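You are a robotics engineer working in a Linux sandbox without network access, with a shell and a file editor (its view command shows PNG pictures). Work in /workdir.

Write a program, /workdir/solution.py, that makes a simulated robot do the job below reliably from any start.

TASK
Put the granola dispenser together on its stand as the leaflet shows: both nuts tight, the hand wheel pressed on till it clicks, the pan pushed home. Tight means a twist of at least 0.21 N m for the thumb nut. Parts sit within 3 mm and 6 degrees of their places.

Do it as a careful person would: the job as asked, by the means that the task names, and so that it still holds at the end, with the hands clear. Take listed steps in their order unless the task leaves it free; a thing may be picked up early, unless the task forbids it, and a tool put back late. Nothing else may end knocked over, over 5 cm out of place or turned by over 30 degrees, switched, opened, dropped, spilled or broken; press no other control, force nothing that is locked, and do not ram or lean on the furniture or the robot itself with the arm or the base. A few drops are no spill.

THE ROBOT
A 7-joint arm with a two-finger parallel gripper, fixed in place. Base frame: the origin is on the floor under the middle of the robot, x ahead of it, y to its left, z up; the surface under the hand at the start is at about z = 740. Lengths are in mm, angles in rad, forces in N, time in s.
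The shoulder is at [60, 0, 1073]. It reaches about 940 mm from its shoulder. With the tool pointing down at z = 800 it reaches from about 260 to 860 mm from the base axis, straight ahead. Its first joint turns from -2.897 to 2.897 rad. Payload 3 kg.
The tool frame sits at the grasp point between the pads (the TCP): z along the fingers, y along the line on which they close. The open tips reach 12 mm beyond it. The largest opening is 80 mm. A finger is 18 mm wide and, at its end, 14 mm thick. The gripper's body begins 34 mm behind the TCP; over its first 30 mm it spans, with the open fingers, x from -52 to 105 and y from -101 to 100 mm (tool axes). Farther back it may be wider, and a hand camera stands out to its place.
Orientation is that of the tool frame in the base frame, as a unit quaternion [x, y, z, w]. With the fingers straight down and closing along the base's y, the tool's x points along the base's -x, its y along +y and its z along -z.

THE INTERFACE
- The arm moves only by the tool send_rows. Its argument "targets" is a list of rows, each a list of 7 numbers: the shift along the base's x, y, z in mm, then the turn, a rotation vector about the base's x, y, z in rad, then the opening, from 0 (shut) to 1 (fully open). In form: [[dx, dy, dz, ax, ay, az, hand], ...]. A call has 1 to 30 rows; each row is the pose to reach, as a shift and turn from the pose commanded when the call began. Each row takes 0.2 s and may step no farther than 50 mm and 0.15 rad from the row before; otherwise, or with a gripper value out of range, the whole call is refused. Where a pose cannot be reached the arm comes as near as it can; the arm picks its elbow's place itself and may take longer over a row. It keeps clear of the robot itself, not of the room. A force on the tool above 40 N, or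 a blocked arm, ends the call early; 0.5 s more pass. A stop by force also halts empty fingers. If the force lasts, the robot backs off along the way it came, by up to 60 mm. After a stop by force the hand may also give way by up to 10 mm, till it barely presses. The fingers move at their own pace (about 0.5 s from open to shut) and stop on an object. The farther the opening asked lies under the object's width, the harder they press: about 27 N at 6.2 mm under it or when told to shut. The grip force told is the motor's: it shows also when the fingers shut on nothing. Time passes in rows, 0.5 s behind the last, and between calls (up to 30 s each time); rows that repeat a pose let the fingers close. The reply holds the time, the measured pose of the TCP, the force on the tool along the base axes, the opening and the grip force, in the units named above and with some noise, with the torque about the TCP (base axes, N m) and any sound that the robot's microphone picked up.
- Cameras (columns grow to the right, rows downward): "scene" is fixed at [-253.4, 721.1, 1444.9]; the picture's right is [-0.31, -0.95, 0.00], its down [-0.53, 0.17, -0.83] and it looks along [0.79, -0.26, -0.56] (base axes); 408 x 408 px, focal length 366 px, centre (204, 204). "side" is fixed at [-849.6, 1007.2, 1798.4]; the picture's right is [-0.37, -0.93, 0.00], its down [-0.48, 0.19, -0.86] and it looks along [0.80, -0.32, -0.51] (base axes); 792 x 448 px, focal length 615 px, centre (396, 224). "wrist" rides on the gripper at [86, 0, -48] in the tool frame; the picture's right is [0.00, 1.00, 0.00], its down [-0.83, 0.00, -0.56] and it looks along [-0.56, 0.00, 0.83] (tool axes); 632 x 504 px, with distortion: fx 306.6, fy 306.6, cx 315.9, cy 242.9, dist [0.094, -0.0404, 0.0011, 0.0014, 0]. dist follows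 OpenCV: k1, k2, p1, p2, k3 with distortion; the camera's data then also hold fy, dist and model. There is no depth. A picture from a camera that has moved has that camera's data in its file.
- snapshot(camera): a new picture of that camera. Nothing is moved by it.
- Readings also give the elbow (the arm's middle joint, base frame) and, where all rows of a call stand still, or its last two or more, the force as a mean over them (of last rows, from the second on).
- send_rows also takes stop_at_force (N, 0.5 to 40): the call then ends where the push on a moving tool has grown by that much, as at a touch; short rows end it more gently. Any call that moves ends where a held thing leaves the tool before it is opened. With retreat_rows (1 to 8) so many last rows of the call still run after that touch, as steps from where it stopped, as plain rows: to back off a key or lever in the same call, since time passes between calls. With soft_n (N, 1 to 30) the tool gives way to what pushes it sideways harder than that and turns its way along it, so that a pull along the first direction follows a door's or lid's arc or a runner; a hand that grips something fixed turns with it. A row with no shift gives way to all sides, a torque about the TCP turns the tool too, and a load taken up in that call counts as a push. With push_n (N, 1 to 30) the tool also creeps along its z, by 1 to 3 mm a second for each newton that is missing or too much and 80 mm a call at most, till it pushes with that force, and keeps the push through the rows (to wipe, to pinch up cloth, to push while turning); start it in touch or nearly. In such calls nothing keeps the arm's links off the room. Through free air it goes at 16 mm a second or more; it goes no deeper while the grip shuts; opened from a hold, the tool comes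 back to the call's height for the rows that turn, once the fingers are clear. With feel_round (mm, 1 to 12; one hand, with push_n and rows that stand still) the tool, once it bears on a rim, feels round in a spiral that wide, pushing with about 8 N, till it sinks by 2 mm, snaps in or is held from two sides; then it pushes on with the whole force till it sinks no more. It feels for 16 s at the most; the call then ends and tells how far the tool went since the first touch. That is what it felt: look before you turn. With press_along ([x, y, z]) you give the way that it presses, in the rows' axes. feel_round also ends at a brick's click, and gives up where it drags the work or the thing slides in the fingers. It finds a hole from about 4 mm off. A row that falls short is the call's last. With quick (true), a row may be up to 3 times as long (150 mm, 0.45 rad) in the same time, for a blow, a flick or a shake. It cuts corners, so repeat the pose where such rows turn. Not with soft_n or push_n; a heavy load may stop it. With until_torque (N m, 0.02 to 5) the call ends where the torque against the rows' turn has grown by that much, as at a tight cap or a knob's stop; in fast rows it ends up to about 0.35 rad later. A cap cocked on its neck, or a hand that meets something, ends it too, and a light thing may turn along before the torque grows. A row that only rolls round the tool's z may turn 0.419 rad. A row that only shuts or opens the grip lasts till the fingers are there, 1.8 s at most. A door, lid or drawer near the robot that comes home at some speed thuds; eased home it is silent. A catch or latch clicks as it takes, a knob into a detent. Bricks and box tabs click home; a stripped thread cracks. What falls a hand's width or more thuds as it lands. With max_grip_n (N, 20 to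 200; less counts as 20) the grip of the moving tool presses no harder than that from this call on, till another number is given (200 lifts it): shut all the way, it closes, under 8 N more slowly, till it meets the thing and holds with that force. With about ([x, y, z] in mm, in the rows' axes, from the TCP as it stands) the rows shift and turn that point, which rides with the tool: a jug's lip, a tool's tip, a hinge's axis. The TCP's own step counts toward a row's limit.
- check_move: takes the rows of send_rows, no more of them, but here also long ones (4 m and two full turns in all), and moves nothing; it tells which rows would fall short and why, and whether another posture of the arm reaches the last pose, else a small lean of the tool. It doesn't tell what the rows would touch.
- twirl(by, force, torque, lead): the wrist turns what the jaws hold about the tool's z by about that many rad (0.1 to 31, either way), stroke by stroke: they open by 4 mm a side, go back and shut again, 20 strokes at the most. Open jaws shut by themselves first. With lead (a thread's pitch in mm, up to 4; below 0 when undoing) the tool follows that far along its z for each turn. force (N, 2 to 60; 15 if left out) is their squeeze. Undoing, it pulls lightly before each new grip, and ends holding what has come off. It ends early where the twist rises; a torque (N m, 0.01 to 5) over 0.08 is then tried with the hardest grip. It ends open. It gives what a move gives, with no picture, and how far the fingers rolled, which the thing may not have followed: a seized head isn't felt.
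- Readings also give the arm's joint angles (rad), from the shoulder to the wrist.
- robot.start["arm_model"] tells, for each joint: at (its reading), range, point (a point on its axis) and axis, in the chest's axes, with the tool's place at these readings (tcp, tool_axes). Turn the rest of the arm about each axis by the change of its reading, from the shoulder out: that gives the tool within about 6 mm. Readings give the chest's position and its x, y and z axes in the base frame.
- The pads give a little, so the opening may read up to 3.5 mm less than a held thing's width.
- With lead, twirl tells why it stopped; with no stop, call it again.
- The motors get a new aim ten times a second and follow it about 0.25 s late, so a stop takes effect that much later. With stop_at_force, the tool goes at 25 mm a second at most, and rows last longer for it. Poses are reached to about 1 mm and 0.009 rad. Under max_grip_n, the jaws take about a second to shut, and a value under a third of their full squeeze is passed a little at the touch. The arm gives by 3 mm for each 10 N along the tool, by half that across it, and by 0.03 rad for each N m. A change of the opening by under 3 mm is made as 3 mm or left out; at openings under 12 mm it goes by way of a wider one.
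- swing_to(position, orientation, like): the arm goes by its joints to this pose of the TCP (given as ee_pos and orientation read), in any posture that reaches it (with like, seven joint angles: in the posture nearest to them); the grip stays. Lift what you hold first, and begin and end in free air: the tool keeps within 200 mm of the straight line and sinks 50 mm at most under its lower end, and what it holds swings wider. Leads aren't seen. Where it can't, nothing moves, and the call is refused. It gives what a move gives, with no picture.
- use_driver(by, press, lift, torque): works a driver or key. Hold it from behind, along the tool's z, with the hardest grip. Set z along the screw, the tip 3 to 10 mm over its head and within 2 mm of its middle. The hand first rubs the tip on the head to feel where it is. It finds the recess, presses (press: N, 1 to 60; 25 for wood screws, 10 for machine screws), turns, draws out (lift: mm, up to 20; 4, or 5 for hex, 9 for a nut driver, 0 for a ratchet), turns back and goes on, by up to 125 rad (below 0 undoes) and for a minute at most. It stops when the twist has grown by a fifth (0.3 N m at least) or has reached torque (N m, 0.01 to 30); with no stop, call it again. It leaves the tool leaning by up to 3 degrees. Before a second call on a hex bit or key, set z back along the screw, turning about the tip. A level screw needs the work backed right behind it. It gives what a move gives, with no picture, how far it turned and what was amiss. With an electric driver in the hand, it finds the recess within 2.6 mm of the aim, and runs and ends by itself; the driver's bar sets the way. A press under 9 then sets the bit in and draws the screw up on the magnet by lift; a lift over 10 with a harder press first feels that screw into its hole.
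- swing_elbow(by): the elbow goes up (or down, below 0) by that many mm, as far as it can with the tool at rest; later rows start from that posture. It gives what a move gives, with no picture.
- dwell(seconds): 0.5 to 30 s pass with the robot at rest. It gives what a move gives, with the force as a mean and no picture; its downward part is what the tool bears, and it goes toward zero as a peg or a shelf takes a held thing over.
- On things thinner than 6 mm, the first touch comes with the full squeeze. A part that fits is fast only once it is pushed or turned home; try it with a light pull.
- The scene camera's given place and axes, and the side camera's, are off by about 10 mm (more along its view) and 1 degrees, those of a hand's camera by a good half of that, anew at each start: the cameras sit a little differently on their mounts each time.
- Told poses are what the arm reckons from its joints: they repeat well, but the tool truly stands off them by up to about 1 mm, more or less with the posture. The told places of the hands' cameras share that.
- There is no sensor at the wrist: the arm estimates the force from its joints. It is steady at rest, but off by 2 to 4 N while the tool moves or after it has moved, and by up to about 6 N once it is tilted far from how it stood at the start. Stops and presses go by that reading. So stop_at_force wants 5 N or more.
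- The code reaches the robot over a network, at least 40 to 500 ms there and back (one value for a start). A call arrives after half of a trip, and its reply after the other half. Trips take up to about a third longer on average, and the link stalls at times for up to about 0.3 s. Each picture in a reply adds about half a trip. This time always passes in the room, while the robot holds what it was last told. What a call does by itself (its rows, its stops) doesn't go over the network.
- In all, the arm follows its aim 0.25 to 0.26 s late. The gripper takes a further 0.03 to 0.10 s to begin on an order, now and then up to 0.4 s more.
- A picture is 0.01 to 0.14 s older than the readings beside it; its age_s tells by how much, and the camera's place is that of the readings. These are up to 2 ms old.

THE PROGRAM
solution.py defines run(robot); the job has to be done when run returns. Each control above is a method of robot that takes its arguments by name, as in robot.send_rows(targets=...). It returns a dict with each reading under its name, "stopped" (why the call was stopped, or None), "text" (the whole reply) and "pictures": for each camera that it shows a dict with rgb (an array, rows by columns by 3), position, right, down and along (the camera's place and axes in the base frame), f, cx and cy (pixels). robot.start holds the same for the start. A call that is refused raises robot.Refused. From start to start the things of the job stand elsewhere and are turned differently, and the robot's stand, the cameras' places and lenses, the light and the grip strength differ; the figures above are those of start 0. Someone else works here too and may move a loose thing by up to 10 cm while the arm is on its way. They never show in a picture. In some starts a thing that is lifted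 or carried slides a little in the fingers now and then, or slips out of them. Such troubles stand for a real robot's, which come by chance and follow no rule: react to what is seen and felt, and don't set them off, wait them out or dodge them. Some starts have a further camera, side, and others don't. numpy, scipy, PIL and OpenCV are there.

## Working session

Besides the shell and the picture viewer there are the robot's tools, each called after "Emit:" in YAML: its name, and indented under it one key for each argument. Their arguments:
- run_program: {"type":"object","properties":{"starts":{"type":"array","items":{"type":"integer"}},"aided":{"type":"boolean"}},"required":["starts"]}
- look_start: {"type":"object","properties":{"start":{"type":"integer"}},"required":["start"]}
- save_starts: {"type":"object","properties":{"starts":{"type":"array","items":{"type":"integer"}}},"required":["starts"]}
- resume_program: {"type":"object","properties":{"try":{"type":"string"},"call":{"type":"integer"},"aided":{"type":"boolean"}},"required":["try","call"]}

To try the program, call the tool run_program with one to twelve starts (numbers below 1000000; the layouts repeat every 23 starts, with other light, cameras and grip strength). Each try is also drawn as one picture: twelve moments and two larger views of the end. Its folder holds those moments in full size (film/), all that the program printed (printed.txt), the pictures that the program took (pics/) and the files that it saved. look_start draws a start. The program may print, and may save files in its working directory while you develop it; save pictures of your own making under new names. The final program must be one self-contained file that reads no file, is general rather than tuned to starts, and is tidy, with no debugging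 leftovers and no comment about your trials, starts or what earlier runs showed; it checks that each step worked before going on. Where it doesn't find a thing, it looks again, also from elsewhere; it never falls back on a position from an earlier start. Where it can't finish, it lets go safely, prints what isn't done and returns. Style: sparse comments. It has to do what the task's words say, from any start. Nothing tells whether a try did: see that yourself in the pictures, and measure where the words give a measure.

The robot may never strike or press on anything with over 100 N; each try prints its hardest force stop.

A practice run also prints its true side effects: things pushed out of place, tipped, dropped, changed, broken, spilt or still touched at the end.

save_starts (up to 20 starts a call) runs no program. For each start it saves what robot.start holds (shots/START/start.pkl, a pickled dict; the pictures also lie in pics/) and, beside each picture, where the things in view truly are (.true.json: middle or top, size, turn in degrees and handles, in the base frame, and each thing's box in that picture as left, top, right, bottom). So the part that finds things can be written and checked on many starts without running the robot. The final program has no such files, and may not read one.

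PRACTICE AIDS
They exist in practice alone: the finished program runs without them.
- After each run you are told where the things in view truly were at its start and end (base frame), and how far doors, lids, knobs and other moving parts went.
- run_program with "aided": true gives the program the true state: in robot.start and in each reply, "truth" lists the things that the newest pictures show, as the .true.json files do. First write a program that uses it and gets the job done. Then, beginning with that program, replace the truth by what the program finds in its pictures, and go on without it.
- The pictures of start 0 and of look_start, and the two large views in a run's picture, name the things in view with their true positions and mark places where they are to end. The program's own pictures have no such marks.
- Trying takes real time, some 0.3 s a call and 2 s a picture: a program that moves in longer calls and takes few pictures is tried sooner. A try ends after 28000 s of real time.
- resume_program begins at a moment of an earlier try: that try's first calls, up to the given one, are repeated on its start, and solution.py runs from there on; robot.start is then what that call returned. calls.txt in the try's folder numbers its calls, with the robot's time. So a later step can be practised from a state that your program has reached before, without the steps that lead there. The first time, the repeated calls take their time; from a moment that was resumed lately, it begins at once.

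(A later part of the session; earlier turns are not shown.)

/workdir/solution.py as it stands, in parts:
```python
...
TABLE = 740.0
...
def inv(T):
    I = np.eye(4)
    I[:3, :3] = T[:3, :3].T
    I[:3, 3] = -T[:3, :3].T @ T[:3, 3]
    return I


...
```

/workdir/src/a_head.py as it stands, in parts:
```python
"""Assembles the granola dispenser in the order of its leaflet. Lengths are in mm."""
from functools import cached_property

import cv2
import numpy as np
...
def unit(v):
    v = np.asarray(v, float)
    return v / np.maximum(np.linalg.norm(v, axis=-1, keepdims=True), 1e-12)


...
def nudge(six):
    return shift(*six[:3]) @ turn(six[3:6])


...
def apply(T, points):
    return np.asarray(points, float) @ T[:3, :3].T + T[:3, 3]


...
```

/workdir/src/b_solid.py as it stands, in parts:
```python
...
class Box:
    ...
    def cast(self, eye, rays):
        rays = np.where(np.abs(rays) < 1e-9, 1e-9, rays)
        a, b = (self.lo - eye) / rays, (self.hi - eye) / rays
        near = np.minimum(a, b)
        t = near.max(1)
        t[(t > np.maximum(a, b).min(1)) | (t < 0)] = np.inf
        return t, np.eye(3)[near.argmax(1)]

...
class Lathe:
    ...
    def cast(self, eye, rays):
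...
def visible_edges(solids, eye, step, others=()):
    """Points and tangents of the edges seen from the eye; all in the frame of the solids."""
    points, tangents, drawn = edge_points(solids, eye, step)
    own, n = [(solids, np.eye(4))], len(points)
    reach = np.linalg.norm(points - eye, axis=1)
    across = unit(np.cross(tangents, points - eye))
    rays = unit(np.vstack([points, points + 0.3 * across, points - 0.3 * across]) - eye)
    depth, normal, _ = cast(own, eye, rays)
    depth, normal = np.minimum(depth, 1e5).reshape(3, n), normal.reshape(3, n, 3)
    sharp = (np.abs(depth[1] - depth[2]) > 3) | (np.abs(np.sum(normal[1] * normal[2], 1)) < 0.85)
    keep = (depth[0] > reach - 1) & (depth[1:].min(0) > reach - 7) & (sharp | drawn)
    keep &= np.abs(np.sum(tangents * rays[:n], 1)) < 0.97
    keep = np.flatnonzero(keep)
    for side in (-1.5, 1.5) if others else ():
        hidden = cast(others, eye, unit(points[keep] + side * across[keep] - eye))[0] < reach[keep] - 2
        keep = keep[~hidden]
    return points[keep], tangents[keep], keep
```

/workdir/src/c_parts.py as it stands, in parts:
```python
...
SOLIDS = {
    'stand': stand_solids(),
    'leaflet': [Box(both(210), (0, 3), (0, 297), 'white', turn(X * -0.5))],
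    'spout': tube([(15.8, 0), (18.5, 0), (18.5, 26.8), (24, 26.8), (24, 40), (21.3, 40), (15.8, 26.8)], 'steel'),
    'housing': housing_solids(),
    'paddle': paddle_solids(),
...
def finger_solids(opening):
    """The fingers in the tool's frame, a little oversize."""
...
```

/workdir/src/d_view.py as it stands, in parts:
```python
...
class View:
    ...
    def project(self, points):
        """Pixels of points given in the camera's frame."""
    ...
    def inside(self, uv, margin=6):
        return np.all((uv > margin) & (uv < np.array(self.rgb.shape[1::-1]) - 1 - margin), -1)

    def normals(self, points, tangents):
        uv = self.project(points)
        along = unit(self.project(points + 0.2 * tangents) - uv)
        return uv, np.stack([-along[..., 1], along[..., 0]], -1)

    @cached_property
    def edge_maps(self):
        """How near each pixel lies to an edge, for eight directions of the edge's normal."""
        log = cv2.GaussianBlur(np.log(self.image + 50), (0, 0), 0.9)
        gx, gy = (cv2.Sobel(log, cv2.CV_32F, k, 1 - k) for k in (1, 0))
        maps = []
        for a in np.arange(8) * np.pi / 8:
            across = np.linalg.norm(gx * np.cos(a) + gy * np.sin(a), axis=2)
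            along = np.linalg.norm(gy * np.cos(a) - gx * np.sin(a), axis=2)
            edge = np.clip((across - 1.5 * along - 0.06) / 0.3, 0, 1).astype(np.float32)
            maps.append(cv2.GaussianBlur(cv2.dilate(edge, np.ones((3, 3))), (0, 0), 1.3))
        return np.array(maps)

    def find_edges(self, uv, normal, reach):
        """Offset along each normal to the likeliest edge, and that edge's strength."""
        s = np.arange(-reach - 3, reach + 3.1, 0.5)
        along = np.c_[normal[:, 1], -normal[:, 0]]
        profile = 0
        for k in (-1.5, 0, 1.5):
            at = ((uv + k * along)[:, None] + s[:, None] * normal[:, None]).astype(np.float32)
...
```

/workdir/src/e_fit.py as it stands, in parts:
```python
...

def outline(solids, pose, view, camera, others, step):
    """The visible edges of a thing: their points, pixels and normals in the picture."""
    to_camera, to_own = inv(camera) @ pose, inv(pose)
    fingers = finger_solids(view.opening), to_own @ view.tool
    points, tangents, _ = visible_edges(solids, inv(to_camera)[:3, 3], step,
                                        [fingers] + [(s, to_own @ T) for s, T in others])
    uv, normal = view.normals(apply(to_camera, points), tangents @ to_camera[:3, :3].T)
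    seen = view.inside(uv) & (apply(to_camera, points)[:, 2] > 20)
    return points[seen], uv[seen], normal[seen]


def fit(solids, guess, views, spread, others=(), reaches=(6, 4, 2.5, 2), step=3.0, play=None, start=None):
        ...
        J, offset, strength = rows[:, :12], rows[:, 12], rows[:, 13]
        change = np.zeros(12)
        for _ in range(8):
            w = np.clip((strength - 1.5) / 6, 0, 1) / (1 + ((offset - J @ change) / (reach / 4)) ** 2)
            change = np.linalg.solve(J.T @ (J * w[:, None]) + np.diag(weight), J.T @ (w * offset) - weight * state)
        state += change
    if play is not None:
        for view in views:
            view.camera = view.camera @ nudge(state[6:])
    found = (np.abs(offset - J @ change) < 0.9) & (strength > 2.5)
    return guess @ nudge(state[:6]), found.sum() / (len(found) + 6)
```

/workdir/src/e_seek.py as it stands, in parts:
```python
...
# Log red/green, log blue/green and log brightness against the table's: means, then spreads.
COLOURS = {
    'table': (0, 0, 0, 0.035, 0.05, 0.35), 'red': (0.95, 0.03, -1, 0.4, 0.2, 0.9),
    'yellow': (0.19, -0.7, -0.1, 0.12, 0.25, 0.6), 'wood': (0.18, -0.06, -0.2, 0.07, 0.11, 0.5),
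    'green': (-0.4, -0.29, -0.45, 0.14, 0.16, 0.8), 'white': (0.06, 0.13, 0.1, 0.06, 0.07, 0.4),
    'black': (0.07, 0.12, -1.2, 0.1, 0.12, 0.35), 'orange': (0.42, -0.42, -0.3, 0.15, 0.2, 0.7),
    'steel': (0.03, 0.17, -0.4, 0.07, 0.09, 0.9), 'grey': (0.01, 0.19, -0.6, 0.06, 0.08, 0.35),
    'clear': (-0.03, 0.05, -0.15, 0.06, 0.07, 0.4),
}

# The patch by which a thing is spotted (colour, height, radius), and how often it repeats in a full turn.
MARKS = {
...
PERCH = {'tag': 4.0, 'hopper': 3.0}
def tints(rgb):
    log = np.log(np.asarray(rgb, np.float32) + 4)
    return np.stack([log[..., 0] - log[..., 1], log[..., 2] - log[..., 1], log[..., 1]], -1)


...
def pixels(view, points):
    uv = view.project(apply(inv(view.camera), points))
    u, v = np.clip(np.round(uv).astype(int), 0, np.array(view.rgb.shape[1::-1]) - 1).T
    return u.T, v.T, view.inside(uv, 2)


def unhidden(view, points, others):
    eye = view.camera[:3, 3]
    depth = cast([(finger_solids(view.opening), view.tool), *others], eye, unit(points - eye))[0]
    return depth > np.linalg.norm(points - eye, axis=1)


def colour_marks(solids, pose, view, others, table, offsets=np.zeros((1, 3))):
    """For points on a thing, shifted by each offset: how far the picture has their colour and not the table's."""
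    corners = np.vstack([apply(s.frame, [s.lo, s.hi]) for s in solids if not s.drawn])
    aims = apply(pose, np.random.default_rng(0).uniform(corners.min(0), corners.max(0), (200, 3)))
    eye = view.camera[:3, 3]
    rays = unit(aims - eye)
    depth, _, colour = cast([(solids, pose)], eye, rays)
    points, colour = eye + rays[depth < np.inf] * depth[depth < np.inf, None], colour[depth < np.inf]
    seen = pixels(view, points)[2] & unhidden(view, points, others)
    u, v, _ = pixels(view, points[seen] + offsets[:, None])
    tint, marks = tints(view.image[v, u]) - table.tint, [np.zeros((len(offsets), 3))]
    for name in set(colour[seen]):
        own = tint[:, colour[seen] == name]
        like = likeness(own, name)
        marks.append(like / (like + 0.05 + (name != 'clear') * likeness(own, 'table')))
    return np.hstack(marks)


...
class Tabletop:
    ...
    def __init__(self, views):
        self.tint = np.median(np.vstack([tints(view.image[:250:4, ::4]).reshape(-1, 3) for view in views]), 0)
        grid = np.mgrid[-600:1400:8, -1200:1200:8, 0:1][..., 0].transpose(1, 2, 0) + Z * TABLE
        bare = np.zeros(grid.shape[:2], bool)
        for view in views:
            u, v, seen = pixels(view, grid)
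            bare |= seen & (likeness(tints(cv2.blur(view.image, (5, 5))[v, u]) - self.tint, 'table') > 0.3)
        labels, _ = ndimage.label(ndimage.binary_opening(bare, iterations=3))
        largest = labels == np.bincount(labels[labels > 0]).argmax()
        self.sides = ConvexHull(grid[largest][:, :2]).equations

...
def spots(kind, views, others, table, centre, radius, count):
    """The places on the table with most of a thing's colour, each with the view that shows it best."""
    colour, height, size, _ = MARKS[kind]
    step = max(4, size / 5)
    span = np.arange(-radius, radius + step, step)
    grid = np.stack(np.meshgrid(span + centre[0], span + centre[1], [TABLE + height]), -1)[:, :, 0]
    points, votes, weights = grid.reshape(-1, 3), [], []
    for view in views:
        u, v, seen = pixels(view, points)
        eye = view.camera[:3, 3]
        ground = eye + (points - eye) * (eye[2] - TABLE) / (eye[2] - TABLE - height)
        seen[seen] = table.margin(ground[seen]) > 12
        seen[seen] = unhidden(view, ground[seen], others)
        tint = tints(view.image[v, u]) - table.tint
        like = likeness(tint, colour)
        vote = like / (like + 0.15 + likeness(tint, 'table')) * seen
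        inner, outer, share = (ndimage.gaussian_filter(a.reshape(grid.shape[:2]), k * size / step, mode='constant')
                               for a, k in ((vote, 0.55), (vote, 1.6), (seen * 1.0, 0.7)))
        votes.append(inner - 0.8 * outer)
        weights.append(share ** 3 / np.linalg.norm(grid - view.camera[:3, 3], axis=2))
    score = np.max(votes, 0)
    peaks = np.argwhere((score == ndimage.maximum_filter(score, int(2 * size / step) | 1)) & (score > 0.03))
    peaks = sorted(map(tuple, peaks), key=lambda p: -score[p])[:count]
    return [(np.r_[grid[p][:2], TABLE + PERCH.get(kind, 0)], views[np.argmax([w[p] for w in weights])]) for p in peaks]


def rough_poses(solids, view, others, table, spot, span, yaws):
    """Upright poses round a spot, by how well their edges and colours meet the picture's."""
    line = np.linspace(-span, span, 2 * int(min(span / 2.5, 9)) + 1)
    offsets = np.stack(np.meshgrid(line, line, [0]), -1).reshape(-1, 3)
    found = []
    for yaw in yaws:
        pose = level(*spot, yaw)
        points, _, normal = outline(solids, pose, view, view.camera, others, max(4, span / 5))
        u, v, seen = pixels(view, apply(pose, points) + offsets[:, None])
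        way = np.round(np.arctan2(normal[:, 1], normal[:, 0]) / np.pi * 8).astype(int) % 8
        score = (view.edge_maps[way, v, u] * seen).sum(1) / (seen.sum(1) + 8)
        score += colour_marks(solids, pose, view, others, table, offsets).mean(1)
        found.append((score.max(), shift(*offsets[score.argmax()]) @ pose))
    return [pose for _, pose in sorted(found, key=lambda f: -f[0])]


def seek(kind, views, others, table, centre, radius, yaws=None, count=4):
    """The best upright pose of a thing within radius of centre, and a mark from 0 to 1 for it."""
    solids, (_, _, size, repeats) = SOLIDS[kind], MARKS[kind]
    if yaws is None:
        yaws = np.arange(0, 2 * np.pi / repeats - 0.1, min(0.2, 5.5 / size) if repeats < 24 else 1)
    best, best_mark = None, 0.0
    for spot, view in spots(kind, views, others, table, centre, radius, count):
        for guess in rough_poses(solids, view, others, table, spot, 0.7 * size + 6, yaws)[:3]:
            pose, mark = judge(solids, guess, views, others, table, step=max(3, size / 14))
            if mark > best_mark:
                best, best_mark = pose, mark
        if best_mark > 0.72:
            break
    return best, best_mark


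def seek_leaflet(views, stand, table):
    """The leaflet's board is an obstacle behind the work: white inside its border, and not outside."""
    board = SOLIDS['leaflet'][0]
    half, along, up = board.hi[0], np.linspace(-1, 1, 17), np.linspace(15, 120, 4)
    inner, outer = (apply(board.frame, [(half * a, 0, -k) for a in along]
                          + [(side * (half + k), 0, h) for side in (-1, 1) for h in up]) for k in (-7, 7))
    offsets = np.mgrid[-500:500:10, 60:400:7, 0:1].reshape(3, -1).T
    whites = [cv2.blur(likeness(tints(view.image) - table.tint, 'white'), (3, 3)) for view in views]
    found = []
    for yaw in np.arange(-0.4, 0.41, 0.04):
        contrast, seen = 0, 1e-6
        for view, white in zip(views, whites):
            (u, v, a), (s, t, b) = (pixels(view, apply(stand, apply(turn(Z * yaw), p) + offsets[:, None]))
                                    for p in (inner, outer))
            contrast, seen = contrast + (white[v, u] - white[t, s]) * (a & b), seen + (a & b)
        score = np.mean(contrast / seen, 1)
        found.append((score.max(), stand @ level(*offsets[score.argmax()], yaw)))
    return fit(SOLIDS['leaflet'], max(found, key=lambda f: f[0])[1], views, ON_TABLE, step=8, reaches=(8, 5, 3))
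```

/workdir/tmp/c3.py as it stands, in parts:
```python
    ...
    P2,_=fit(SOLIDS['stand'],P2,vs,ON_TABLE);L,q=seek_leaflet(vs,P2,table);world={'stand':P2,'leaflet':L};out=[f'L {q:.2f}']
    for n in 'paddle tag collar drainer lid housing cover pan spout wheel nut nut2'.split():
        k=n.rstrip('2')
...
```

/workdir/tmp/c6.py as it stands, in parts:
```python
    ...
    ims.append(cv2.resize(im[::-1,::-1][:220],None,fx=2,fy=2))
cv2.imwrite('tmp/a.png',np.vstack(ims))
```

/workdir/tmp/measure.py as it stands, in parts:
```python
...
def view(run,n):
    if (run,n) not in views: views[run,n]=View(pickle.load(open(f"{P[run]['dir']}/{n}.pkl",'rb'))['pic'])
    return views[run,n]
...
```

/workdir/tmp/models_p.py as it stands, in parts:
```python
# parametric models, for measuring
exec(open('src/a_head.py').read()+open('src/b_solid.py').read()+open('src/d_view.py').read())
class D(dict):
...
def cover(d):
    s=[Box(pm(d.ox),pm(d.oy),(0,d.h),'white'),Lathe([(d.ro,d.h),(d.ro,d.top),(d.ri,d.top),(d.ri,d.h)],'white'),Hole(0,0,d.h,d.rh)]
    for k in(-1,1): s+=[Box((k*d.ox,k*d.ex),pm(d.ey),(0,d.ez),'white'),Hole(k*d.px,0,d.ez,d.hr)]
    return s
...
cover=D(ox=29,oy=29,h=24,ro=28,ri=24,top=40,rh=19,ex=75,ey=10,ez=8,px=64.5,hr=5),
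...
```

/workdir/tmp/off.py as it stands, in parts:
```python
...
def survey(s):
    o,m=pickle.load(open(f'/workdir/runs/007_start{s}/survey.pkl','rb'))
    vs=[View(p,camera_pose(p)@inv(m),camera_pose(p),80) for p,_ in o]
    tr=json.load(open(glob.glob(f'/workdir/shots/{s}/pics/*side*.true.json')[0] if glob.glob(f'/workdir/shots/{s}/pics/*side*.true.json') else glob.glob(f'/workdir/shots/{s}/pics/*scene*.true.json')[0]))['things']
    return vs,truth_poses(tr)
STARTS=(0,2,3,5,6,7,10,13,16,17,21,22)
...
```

```bash
cd /workdir && python - <<'E'
s=open('src/e_seek.py').read()
a=s.index("    score = np.max(votes, 0)");b=s.index('def rough_poses')
s=s[:a]+'''    score, found = np.max(votes, 0), []
    while len(found) < count and score.max() > 0.03:
        p = np.unravel_index(score.argmax(), score.shape)
        found.append((np.r_[grid[p][:2], TABLE + PERCH.get(kind, 0)], views[np.argmax([w[p] for w in weights])]))
        score[np.linalg.norm(grid - grid[p], axis=2) < size + 10] = 0
    return found


'''+s[b:]
s=s.replace("yaws=None, count=4","yaws=None, count=7")
open('src/e_seek.py','w').write(s)
s=open('tmp/c3.py').read()
s=s.replace("housing cover pan","cover housing pan")
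open('tmp/c3.py','w').write(s)
import pickle,cv2,numpy as np
ims=[]
for s in (7,6):
    o,m=pickle.load(open(f'runs/007_start{s}/survey.pkl','rb'))
    ims.append(np.hstack([o[i][0]['rgb'][::-1,::-1,::-1] for i in (2,0,1)]))
cv2.imwrite('tmp/a.png',np.vstack(ims))
E
python tmp/c3.py | grep '|'
```

```text
    L 0.93 | paddle 0.76 1 | tag 0.95 0 | collar 0.79 1 | drainer 0.87 0 | lid 0.89 0 | cover 0.82 1 | housing 0.80 1 | pan 0.81 1 | spout 0.75 1 | wheel 0.82 1 | nut 0.70 0 | nut2 0.64 0 14.3
    L 0.87 | paddle 0.73 1 | tag 0.70 1 | collar 0.72 1 | drainer 0.86 2 | lid 0.85 2 | cover 0.82 1 | housing 0.90 1 | pan 0.77 1 | spout 0.76 1 | wheel 0.85 2 | nut 0.79 1 | nut2 0.66 2 15.8
    L 0.91 | paddle 0.83 0 | tag 0.82 0 | collar 0.84 1 | drainer 0.91 1 | lid 0.88 1 | cover 0.87 0 | housing 0.90 1 | pan 0.81 0 | spout 0.82 1 | wheel 0.87 1 | nut 0.80 1 | nut2 0.84 2 10.4
    L 0.80 | paddle 0.74 1 | tag 0.87 1 | collar 0.85 1 | drainer 0.94 1 | lid 0.87 1 | cover 0.80 1 | housing 0.44 292!! | pan 0.77 1 | spout 0.79 1 | wheel 0.87 0 | nut 0.84 0 | nut2 0.69 1 18.5
    L 0.60 | paddle 0.69 1 | tag 0.67 1 | collar 0.62 0 | drainer 0.87 1 | lid 0.79 1 | cover 0.72 0 | housing 0.72 0 | pan 0.62 262!! | spout 0.65 1 | wheel 0.82 1 | nut 0.59 0 | nut2 0.51 1 21.0
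    L 0.91 | paddle 0.76 1 | tag 0.46 303!! | collar 0.79 1 | drainer 0.77 1 | lid 0.88 1 | cover 0.20 83!! | housing 0.26 149!! | pan 0.39 158!! | spout 0.72 1 | wheel 0.84 1 | nut 0.75 1 | nut2 0.69 1 25.0
    L 0.80 | paddle 0.77 1 | tag 0.65 10!! | collar 0.79 1 | drainer 0.76 1 | lid 0.83 0 | cover 0.83 0 | housing 0.91 0 | pan 0.78 1 | spout 0.80 1 | wheel 0.82 1 | nut 0.69 1 | nut2 0.61 1 15.5
    L 0.83 | paddle 0.75 1 | tag 0.72 0 | collar 0.83 0 | drainer 0.80 0 | lid 0.89 1 | cover 0.82 0 | housing 0.88 0 | pan 0.81 0 | spout 0.83 0 | wheel 0.82 0 | nut 0.79 1 | nut2 0.69 1 12.6
    L 0.78 | paddle 0.77 1 | tag 0.69 3 | collar 0.79 0 | drainer 0.80 1 | lid 0.87 0 | cover 0.84 1 | housing 0.92 1 | pan 0.80 0 | spout 0.76 0 | wheel 0.86 1 | nut 0.79 1 | nut2 0.70 1 10.0
    L 0.94 | paddle 0.77 1 | tag 0.76 2 | collar 0.84 1 | drainer 0.77 0 | lid 0.91 0 | cover 0.88 0 | housing 0.97 0 | pan 0.81 0 | spout 0.75 1 | wheel 0.87 0 | nut 0.81 0 | nut2 0.68 1 13.7
    L 0.83 | paddle 0.73 1 | tag 0.75 1 | collar 0.81 1 | drainer 0.84 1 | lid 0.90 1 | cover 0.79 1 | housing 0.83 1 | pan 0.75 1 | spout 0.76 1 | wheel 0.85 2 | nut 0.71 2 | nut2 0.66 2 10.3
    L 0.88 | paddle 0.77 1 | tag 0.90 1 | collar 0.85 2 | drainer 0.79 2 | lid 0.90 2 | cover 0.85 1 | housing 0.87 2 | pan 0.82 1 | spout 0.77 1 | wheel 0.85 1 | nut 0.79 2 | nut2 0.65 2 12.8
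```

View /workdir/tmp/a.png

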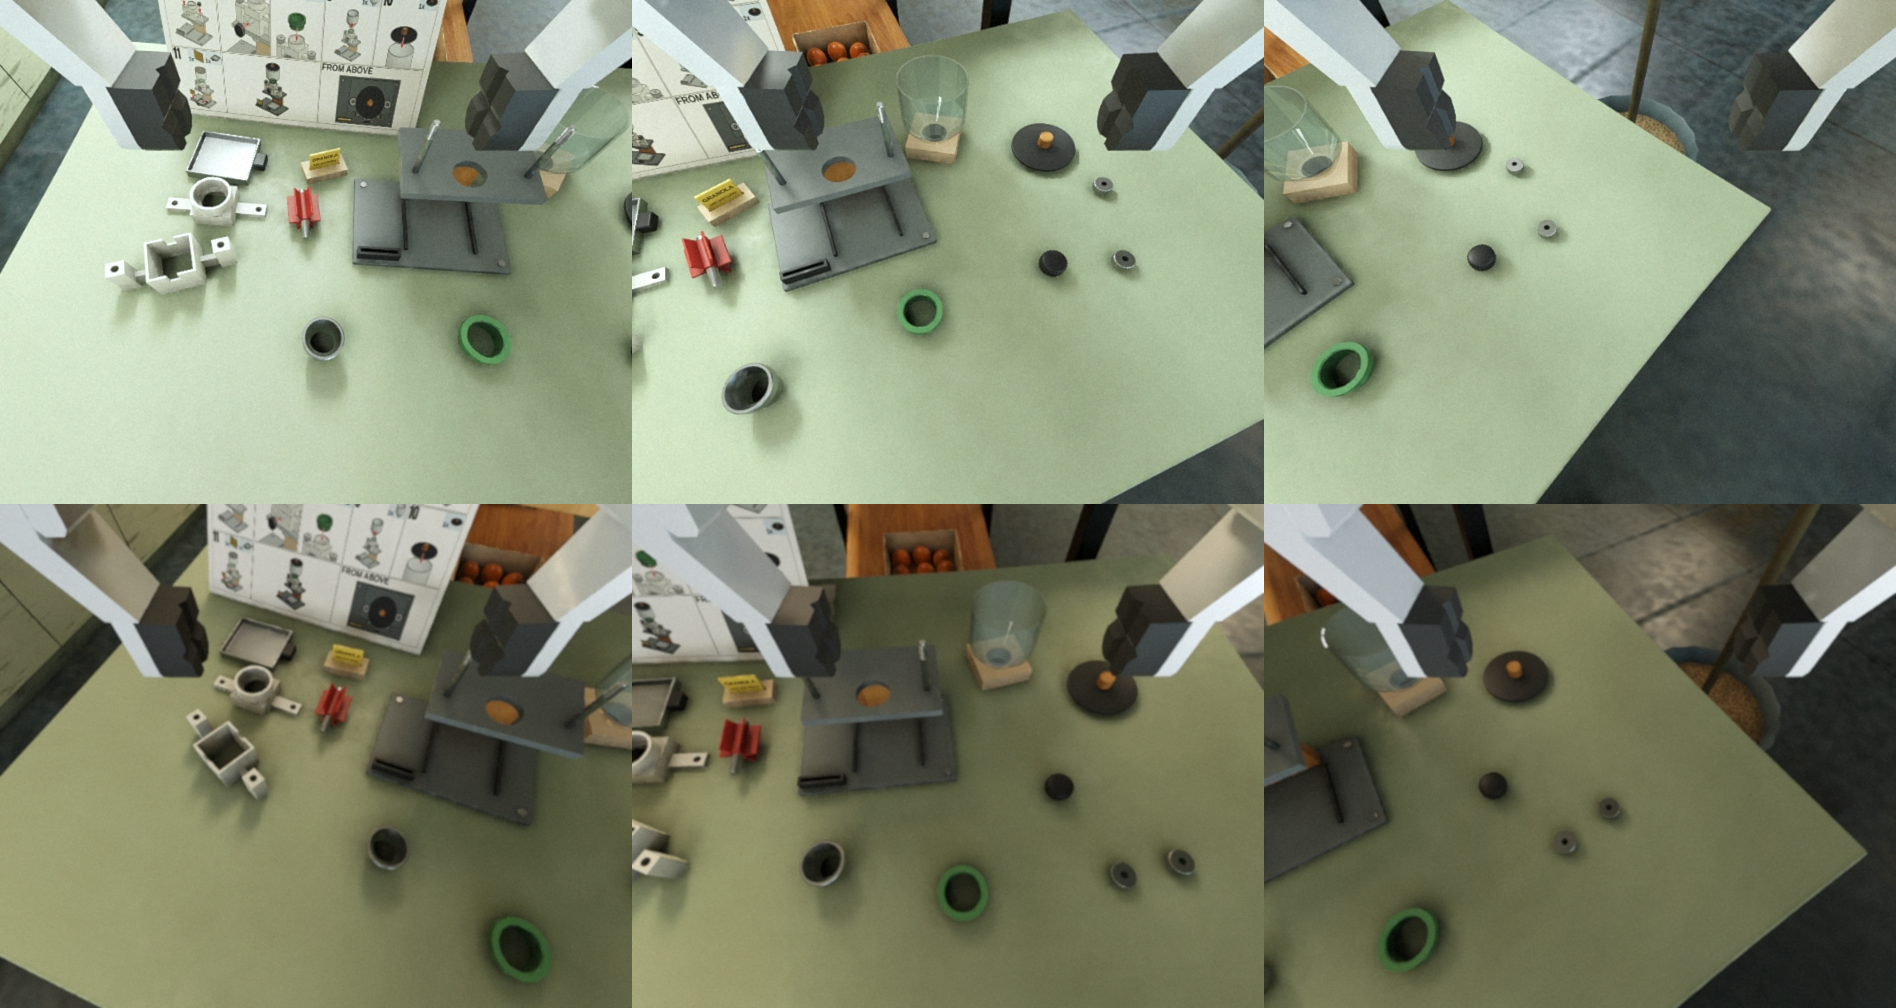

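```bash
cd /workdir && cat > tmp/c7.py <<'E'
exec(open('tmp/off.py').read())
W=pickle.load(open('tmp/worlds.pkl','rb'));D={}
for s in STARTS:
    vs,tr=survey(s);w,cs=W[s]
    for v,c in zip(vs,cs):
        v.camera=c
        uv=np.stack(np.meshgrid(np.arange(0,632,2.),np.arange(0,504,2.)),-1).reshape(-1,2)
        K=np.array([[v.focal[0],0,v.centre[0]-.5],[0,v.focal[1],v.centre[1]-.5],[0,0,1]])
        xy=cv2.undistortPoints(uv[:,None],K,v.dist)[:,0]
        rays=unit(np.c_[xy,np.ones(len(xy))])@c[:3,:3].T
        things=[(SOLIDS[n.rstrip('2')],T) for n,T in tr.items()]+[(finger_solids(80),v.tool),(SOLIDS['stand'],w['stand']),(SOLIDS['leaflet'],w['leaflet'])]
        d,n,col=cast(things,c[:3,3],rays)
        g=apply(inv(w['stand']),c[:3,3]+rays*((TABLE-c[2,3])/rays[:,2])[:,None])
        px=cv2.blur(v.image,(2,2))[uv[:,1].astype(int),uv[:,0].astype(int)]
        for k in set(col):
            m=cv2.erode((col==k).reshape(252,316).astype(np.uint8),np.ones((2,2))).ravel()>0
            if k=='table': m&=(abs(g[:,0])<480)&(g[:,1]>-400)&(g[:,1]<170)
            if k=='white': m&=g[:,1]<170
            D.setdefault(k,{}).setdefault(s,[]).append(px[m])
D={k:{s:np.vstack(x) for s,x in d.items()} for k,d in D.items()}
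pickle.dump(D,open('tmp/col.pkl','wb'))
E
python tmp/c7.py; cat > tmp/c8.py <<'E'
import pickle,numpy as np
D=pickle.load(open('tmp/col.pkl','rb'))
def ft(px,top,k):
    L=np.log(px+4)-k*np.log(top-px)
    return np.c_[L[:,0]-L[:,1],L[:,2]-L[:,1],L[:,1]]
for top,k in ((300,0),(300,.3),(270,.15),(270,.3),(260,.15),(260,.25),(280,.4)):
    o=[]
    for s,p in D['table'].items():
        f=ft(p[::5],top,k);w=ft(D['white'][s],top,k);m=np.median(f,0)
        o.append(np.r_[np.percentile(abs(f-m),95,axis=0)[:2],np.median(w,0)[:2]-m[:2]])
    o=np.array(o);print(top,k,o.mean(0).round(3),o.max(0).round(3),(o[:,1]/o[:,3]).round(2))
E
python tmp/c8.py
```

```text
300 0 [0.023 0.066 0.055 0.138] [0.034 0.083 0.069 0.173] [0.62 0.47 0.69 0.63 0.25 0.9  0.42 0.45 0.32 0.54 0.4  0.4 ]
300 0.3 [0.027 0.051 0.074 0.159] [0.038 0.069 0.086 0.187] [0.38 0.35 0.37 0.4  0.18 0.54 0.34 0.22 0.22 0.37 0.28 0.25]
270 0.15 [0.026 0.053 0.068 0.149] [0.037 0.071 0.08  0.18 ] [0.45 0.39 0.45 0.46 0.2  0.57 0.37 0.28 0.25 0.42 0.32 0.29]
270 0.3 [0.03  0.046 0.08  0.16 ] [0.039 0.061 0.09  0.188] [0.33 0.33 0.32 0.35 0.19 0.39 0.32 0.23 0.21 0.33 0.26 0.22]
260 0.15 [0.026 0.052 0.07  0.148] [0.037 0.069 0.081 0.18 ] [0.43 0.38 0.44 0.45 0.2  0.52 0.36 0.28 0.24 0.41 0.31 0.28]
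260 0.25 [0.03  0.046 0.079 0.155] [0.043 0.062 0.088 0.185] [0.35 0.34 0.34 0.37 0.19 0.39 0.33 0.24 0.21 0.35 0.26 0.23]
280 0.4 [0.031 0.045 0.085 0.168] [0.04  0.059 0.094 0.193] [0.3  0.3  0.29 0.32 0.2  0.38 0.3  0.24 0.2  0.31 0.24 0.21]
```

```bash
cd /workdir && cat > tmp/c8.py <<'E'
import pickle,numpy as np
D=pickle.load(open('tmp/col.pkl','rb'))
def ft(px):
    L=np.log(px+4)-.35*np.log(275-px)
    return np.c_[L[:,0]-L[:,1],L[:,2]-L[:,1],L[:,1]]
T={s:np.median(ft(p),0) for s,p in D['table'].items()}
for k in D:
    a=np.vstack([ft(p[np.random.randint(len(p),size=3000)])-T[s] for s,p in D[k].items()])
    lo,m,hi=np.percentile(a,[10,50,90],axis=0)
    print(k,m.round(2),((hi+lo)/2).round(2),((hi-lo)/2).round(3))
E
python tmp/c8.py
```

```text
white [0.08 0.16 0.02] [ 0.08  0.15 -0.09] [0.034 0.067 0.731]
steel [ 0.05  0.21 -0.52] [ 0.03  0.16 -0.36] [0.061 0.127 1.08 ]
grey [ 0.03  0.22 -0.71] [ 0.03  0.22 -0.72] [0.037 0.041 0.366]
wood [ 0.26 -0.03 -0.22] [ 0.26 -0.05 -0.31] [0.053 0.078 0.371]
yellow [ 0.28 -0.77 -0.11] [ 0.28 -0.76 -0.15] [0.057 0.192 0.443]
orange [ 0.56 -0.4  -0.92] [ 0.55 -0.37 -0.78] [0.081 0.132 0.615]
hand [ 0.04  0.26 -0.09] [ 0.03  0.24 -0.27] [0.067 0.121 1.06 ]
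red [ 1.14  0.1  -1.19] [ 1.17  0.09 -1.27] [0.354 0.093 0.651]
table [-0. -0.  0.] [-0.    0.   -0.01] [0.019 0.028 0.331]
clear [-0.03  0.1  -0.23] [-0.01  0.11 -0.27] [0.065 0.084 0.273]
black [ 0.08  0.22 -1.45] [ 0.07  0.2  -1.53] [0.049 0.061 0.5  ]
green [-0.45 -0.26 -0.53] [-0.45 -0.26 -0.94] [0.057 0.064 0.677]
```

```bash
cd /workdir && python - <<'E'
s=open('src/e_seek.py').read()
a=s.index("COLOURS = {");b=s.index('# The patch by')
s=s[:a]+'''COLOURS = {
    'table': (0, 0, 0, 0.035, 0.045, 0.45), 'red': (1.15, 0.1, -1.25, 0.42, 0.18, 0.9),
    'yellow': (0.28, -0.76, -0.15, 0.11, 0.25, 0.65), 'wood': (0.26, -0.05, -0.3, 0.075, 0.11, 0.55),
    'green': (-0.45, -0.26, -0.8, 0.12, 0.13, 0.9), 'white': (0.08, 0.16, 0.05, 0.055, 0.075, 0.6),
    'black': (0.07, 0.2, -1.55, 0.09, 0.1, 0.42), 'orange': (0.55, -0.38, -0.6, 0.13, 0.18, 0.8),
    'steel': (0.04, 0.2, -0.4, 0.07, 0.1, 1.1), 'grey': (0.03, 0.22, -0.72, 0.055, 0.065, 0.42),
    'clear': (-0.01, 0.1, -0.27, 0.08, 0.1, 0.45),
}

'''+s[b:]
s=s.replace('''    log = np.log(np.asarray(rgb, np.float32) + 4)
''','''    log = np.log(rgb + 4) - 0.35 * np.log(275 - rgb)
''')
s=s.replace("self.tint, 'table') > 0.3)","self.tint, 'table') > 0.08)")
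s=s.replace('''            contrast, seen = contrast + (white[v, u] - white[t, s]) * (a & b), seen + (a & b)
''','''            clear = a & b & ~view.fingers[v, u] & ~view.fingers[t, s]
            contrast, seen = contrast + (white[v, u] - white[t, s]) * clear, seen + clear
''')
s=s.replace('''    depth = cast([(finger_solids(view.opening), view.tool), *others], eye, unit(points - eye))[0]
    return depth > np.linalg.norm(points - eye, axis=1)''','''    u, v, seen = pixels(view, points)
    seen &= ~view.fingers[v, u]
    seen[seen] = cast(others, eye, unit(points[seen] - eye))[0] > np.linalg.norm(points[seen] - eye, axis=1)
    return seen''')
s=s.replace("seen = pixels(view, points)[2] & unhidden(view, points, others)","seen = unhidden(view, points, others)")
open('src/e_seek.py','w').write(s)
s=open('src/d_view.py').read()
s=s.replace('''    @cached_property
    def edge_maps''','''    @cached_property
    def fingers(self):
        """The pixels that the fingers cover."""
        mask = np.zeros(self.rgb.shape[:2], np.uint8)
        for box in finger_solids(self.opening):
            corners = np.array(list(product(*zip(box.lo, box.hi))))
            uv = self.project(apply(inv(self.camera) @ self.tool @ box.frame, corners))
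            cv2.fillConvexPoly(mask, cv2.convexHull(np.round(uv).astype(np.int32)), 1)
        return cv2.dilate(mask, np.ones((5, 5))) > 0

    @cached_property
    def edge_maps''')
open('src/d_view.py','w').write(s)
s=open('src/a_head.py').read()
s=s.replace('from functools import cached_property\n','from functools import cached_property\nfrom itertools import product\n')
open('src/a_head.py','w').write(s)
s=open('src/e_fit.py').read()
a=s.index('def outline');b=s.index('def fit')
s=s[:a]+'''def outline(solids, pose, view, camera, others, step):
    """The visible edges of a thing: their points, pixels and normals in the picture."""
    to_camera = inv(camera) @ pose
    points, tangents = visible_edges(solids, inv(to_camera)[:3, 3], step, [(s, inv(pose) @ T) for s, T in others])
    uv, normal = view.normals(apply(to_camera, points), tangents @ to_camera[:3, :3].T)
    seen = view.inside(uv) & (apply(to_camera, points)[:, 2] > 20)
    seen[seen] = ~view.fingers[tuple(np.round(uv[seen]).astype(int).T[::-1])]
    return points[seen], uv[seen], normal[seen]


'''+s[b:]
s=s.replace('''            view.camera = view.camera @ nudge(state[6:])
''','''            view.camera = view.camera @ nudge(state[6:])
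            del view.fingers
''')
open('src/e_fit.py','w').write(s)
s=open('src/b_solid.py').read()
s=s.replace("    return points[keep], tangents[keep], keep\n","    return points[keep], tangents[keep]\n")
open('src/b_solid.py','w').write(s)
E
python tmp/c3.py | grep '|'
```

```text
    L 0.93 | paddle 0.76 1 | tag 0.95 0 | collar 0.79 1 | drainer 0.87 0 | lid 0.89 0 | cover 0.82 1 | housing 0.81 1 | pan 0.81 1 | spout 0.76 1 | wheel 0.82 1 | nut 0.70 1 | nut2 0.70 0 10.2
    L 0.87 | paddle 0.72 1 | tag 0.59 3 | collar 0.72 1 | drainer 0.83 2 | lid 0.85 2 | cover 0.82 1 | housing 0.90 1 | pan 0.77 1 | spout 0.76 1 | wheel 0.85 2 | nut 0.79 1 | nut2 0.66 2 14.7
    L 0.91 | paddle 0.83 0 | tag 0.83 0 | collar 0.84 1 | drainer 0.78 1 | lid 0.88 1 | cover 0.87 0 | housing 0.90 1 | pan 0.81 0 | spout 0.84 1 | wheel 0.87 1 | nut 0.80 1 | nut2 0.84 2 9.3
    L 0.79 | paddle 0.75 1 | tag 0.88 1 | collar 0.85 1 | drainer 0.94 1 | lid 0.87 1 | cover 0.80 1 | housing 0.89 1 | pan 0.77 1 | spout 0.79 1 | wheel 0.87 0 | nut 0.84 0 | nut2 0.67 1 12.5
    L 0.90 | paddle 0.69 1 | tag 0.67 1 | collar 0.62 0 | drainer 0.78 1 | lid 0.79 1 | cover 0.72 0 | housing 0.72 0 | pan 0.60 8 | spout 0.65 1 | wheel 0.82 1 | nut 0.62 0 | nut2 0.52 2 25.2
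    L 0.91 | paddle 0.77 1 | tag 0.90 1 | collar 0.79 1 | drainer 0.90 1 | lid 0.88 1 | cover 0.82 0 | housing 0.93 1 | pan 0.76 1 | spout 0.82 1 | wheel 0.84 1 | nut 0.75 1 | nut2 0.78 1 8.0
    L 0.82 | paddle 0.76 1 | tag 0.67 10!! | collar 0.79 1 | drainer 0.64 1 | lid 0.83 0 | cover 0.83 0 | housing 0.91 0 | pan 0.78 1 | spout 0.84 1 | wheel 0.82 1 | nut 0.71 1 | nut2 0.63 1 14.4
    L 0.82 | paddle 0.75 1 | tag 0.72 1 | collar 0.83 0 | drainer 0.70 0 | lid 0.89 1 | cover 0.82 0 | housing 0.88 0 | pan 0.82 0 | spout 0.83 0 | wheel 0.82 0 | nut 0.79 1 | nut2 0.69 1 11.2
    L 0.78 | paddle 0.77 1 | tag 0.77 10!! | collar 0.79 0 | drainer 0.69 1 | lid 0.87 0 | cover 0.84 1 | housing 0.92 1 | pan 0.81 0 | spout 0.77 0 | wheel 0.86 1 | nut 0.79 1 | nut2 0.70 1 14.4
    L 0.94 | paddle 0.78 1 | tag 0.76 2 | collar 0.84 1 | drainer 0.68 0 | lid 0.91 0 | cover 0.88 0 | housing 0.97 0 | pan 0.81 0 | spout 0.84 1 | wheel 0.87 0 | nut 0.81 0 | nut2 0.68 1 12.2
    L 0.83 | paddle 0.73 1 | tag 0.74 1 | collar 0.81 1 | drainer 0.77 1 | lid 0.90 1 | cover 0.79 1 | housing 0.83 1 | pan 0.76 1 | spout 0.76 1 | wheel 0.85 2 | nut 0.71 2 | nut2 0.66 2 11.8
    L 0.89 | paddle 0.78 1 | tag 0.88 1 | collar 0.85 2 | drainer 0.67 2 | lid 0.90 2 | cover 0.85 1 | housing 0.87 2 | pan 0.81 1 | spout 0.77 1 | wheel 0.85 1 | nut 0.77 2 | nut2 0.79 2 16.9
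```

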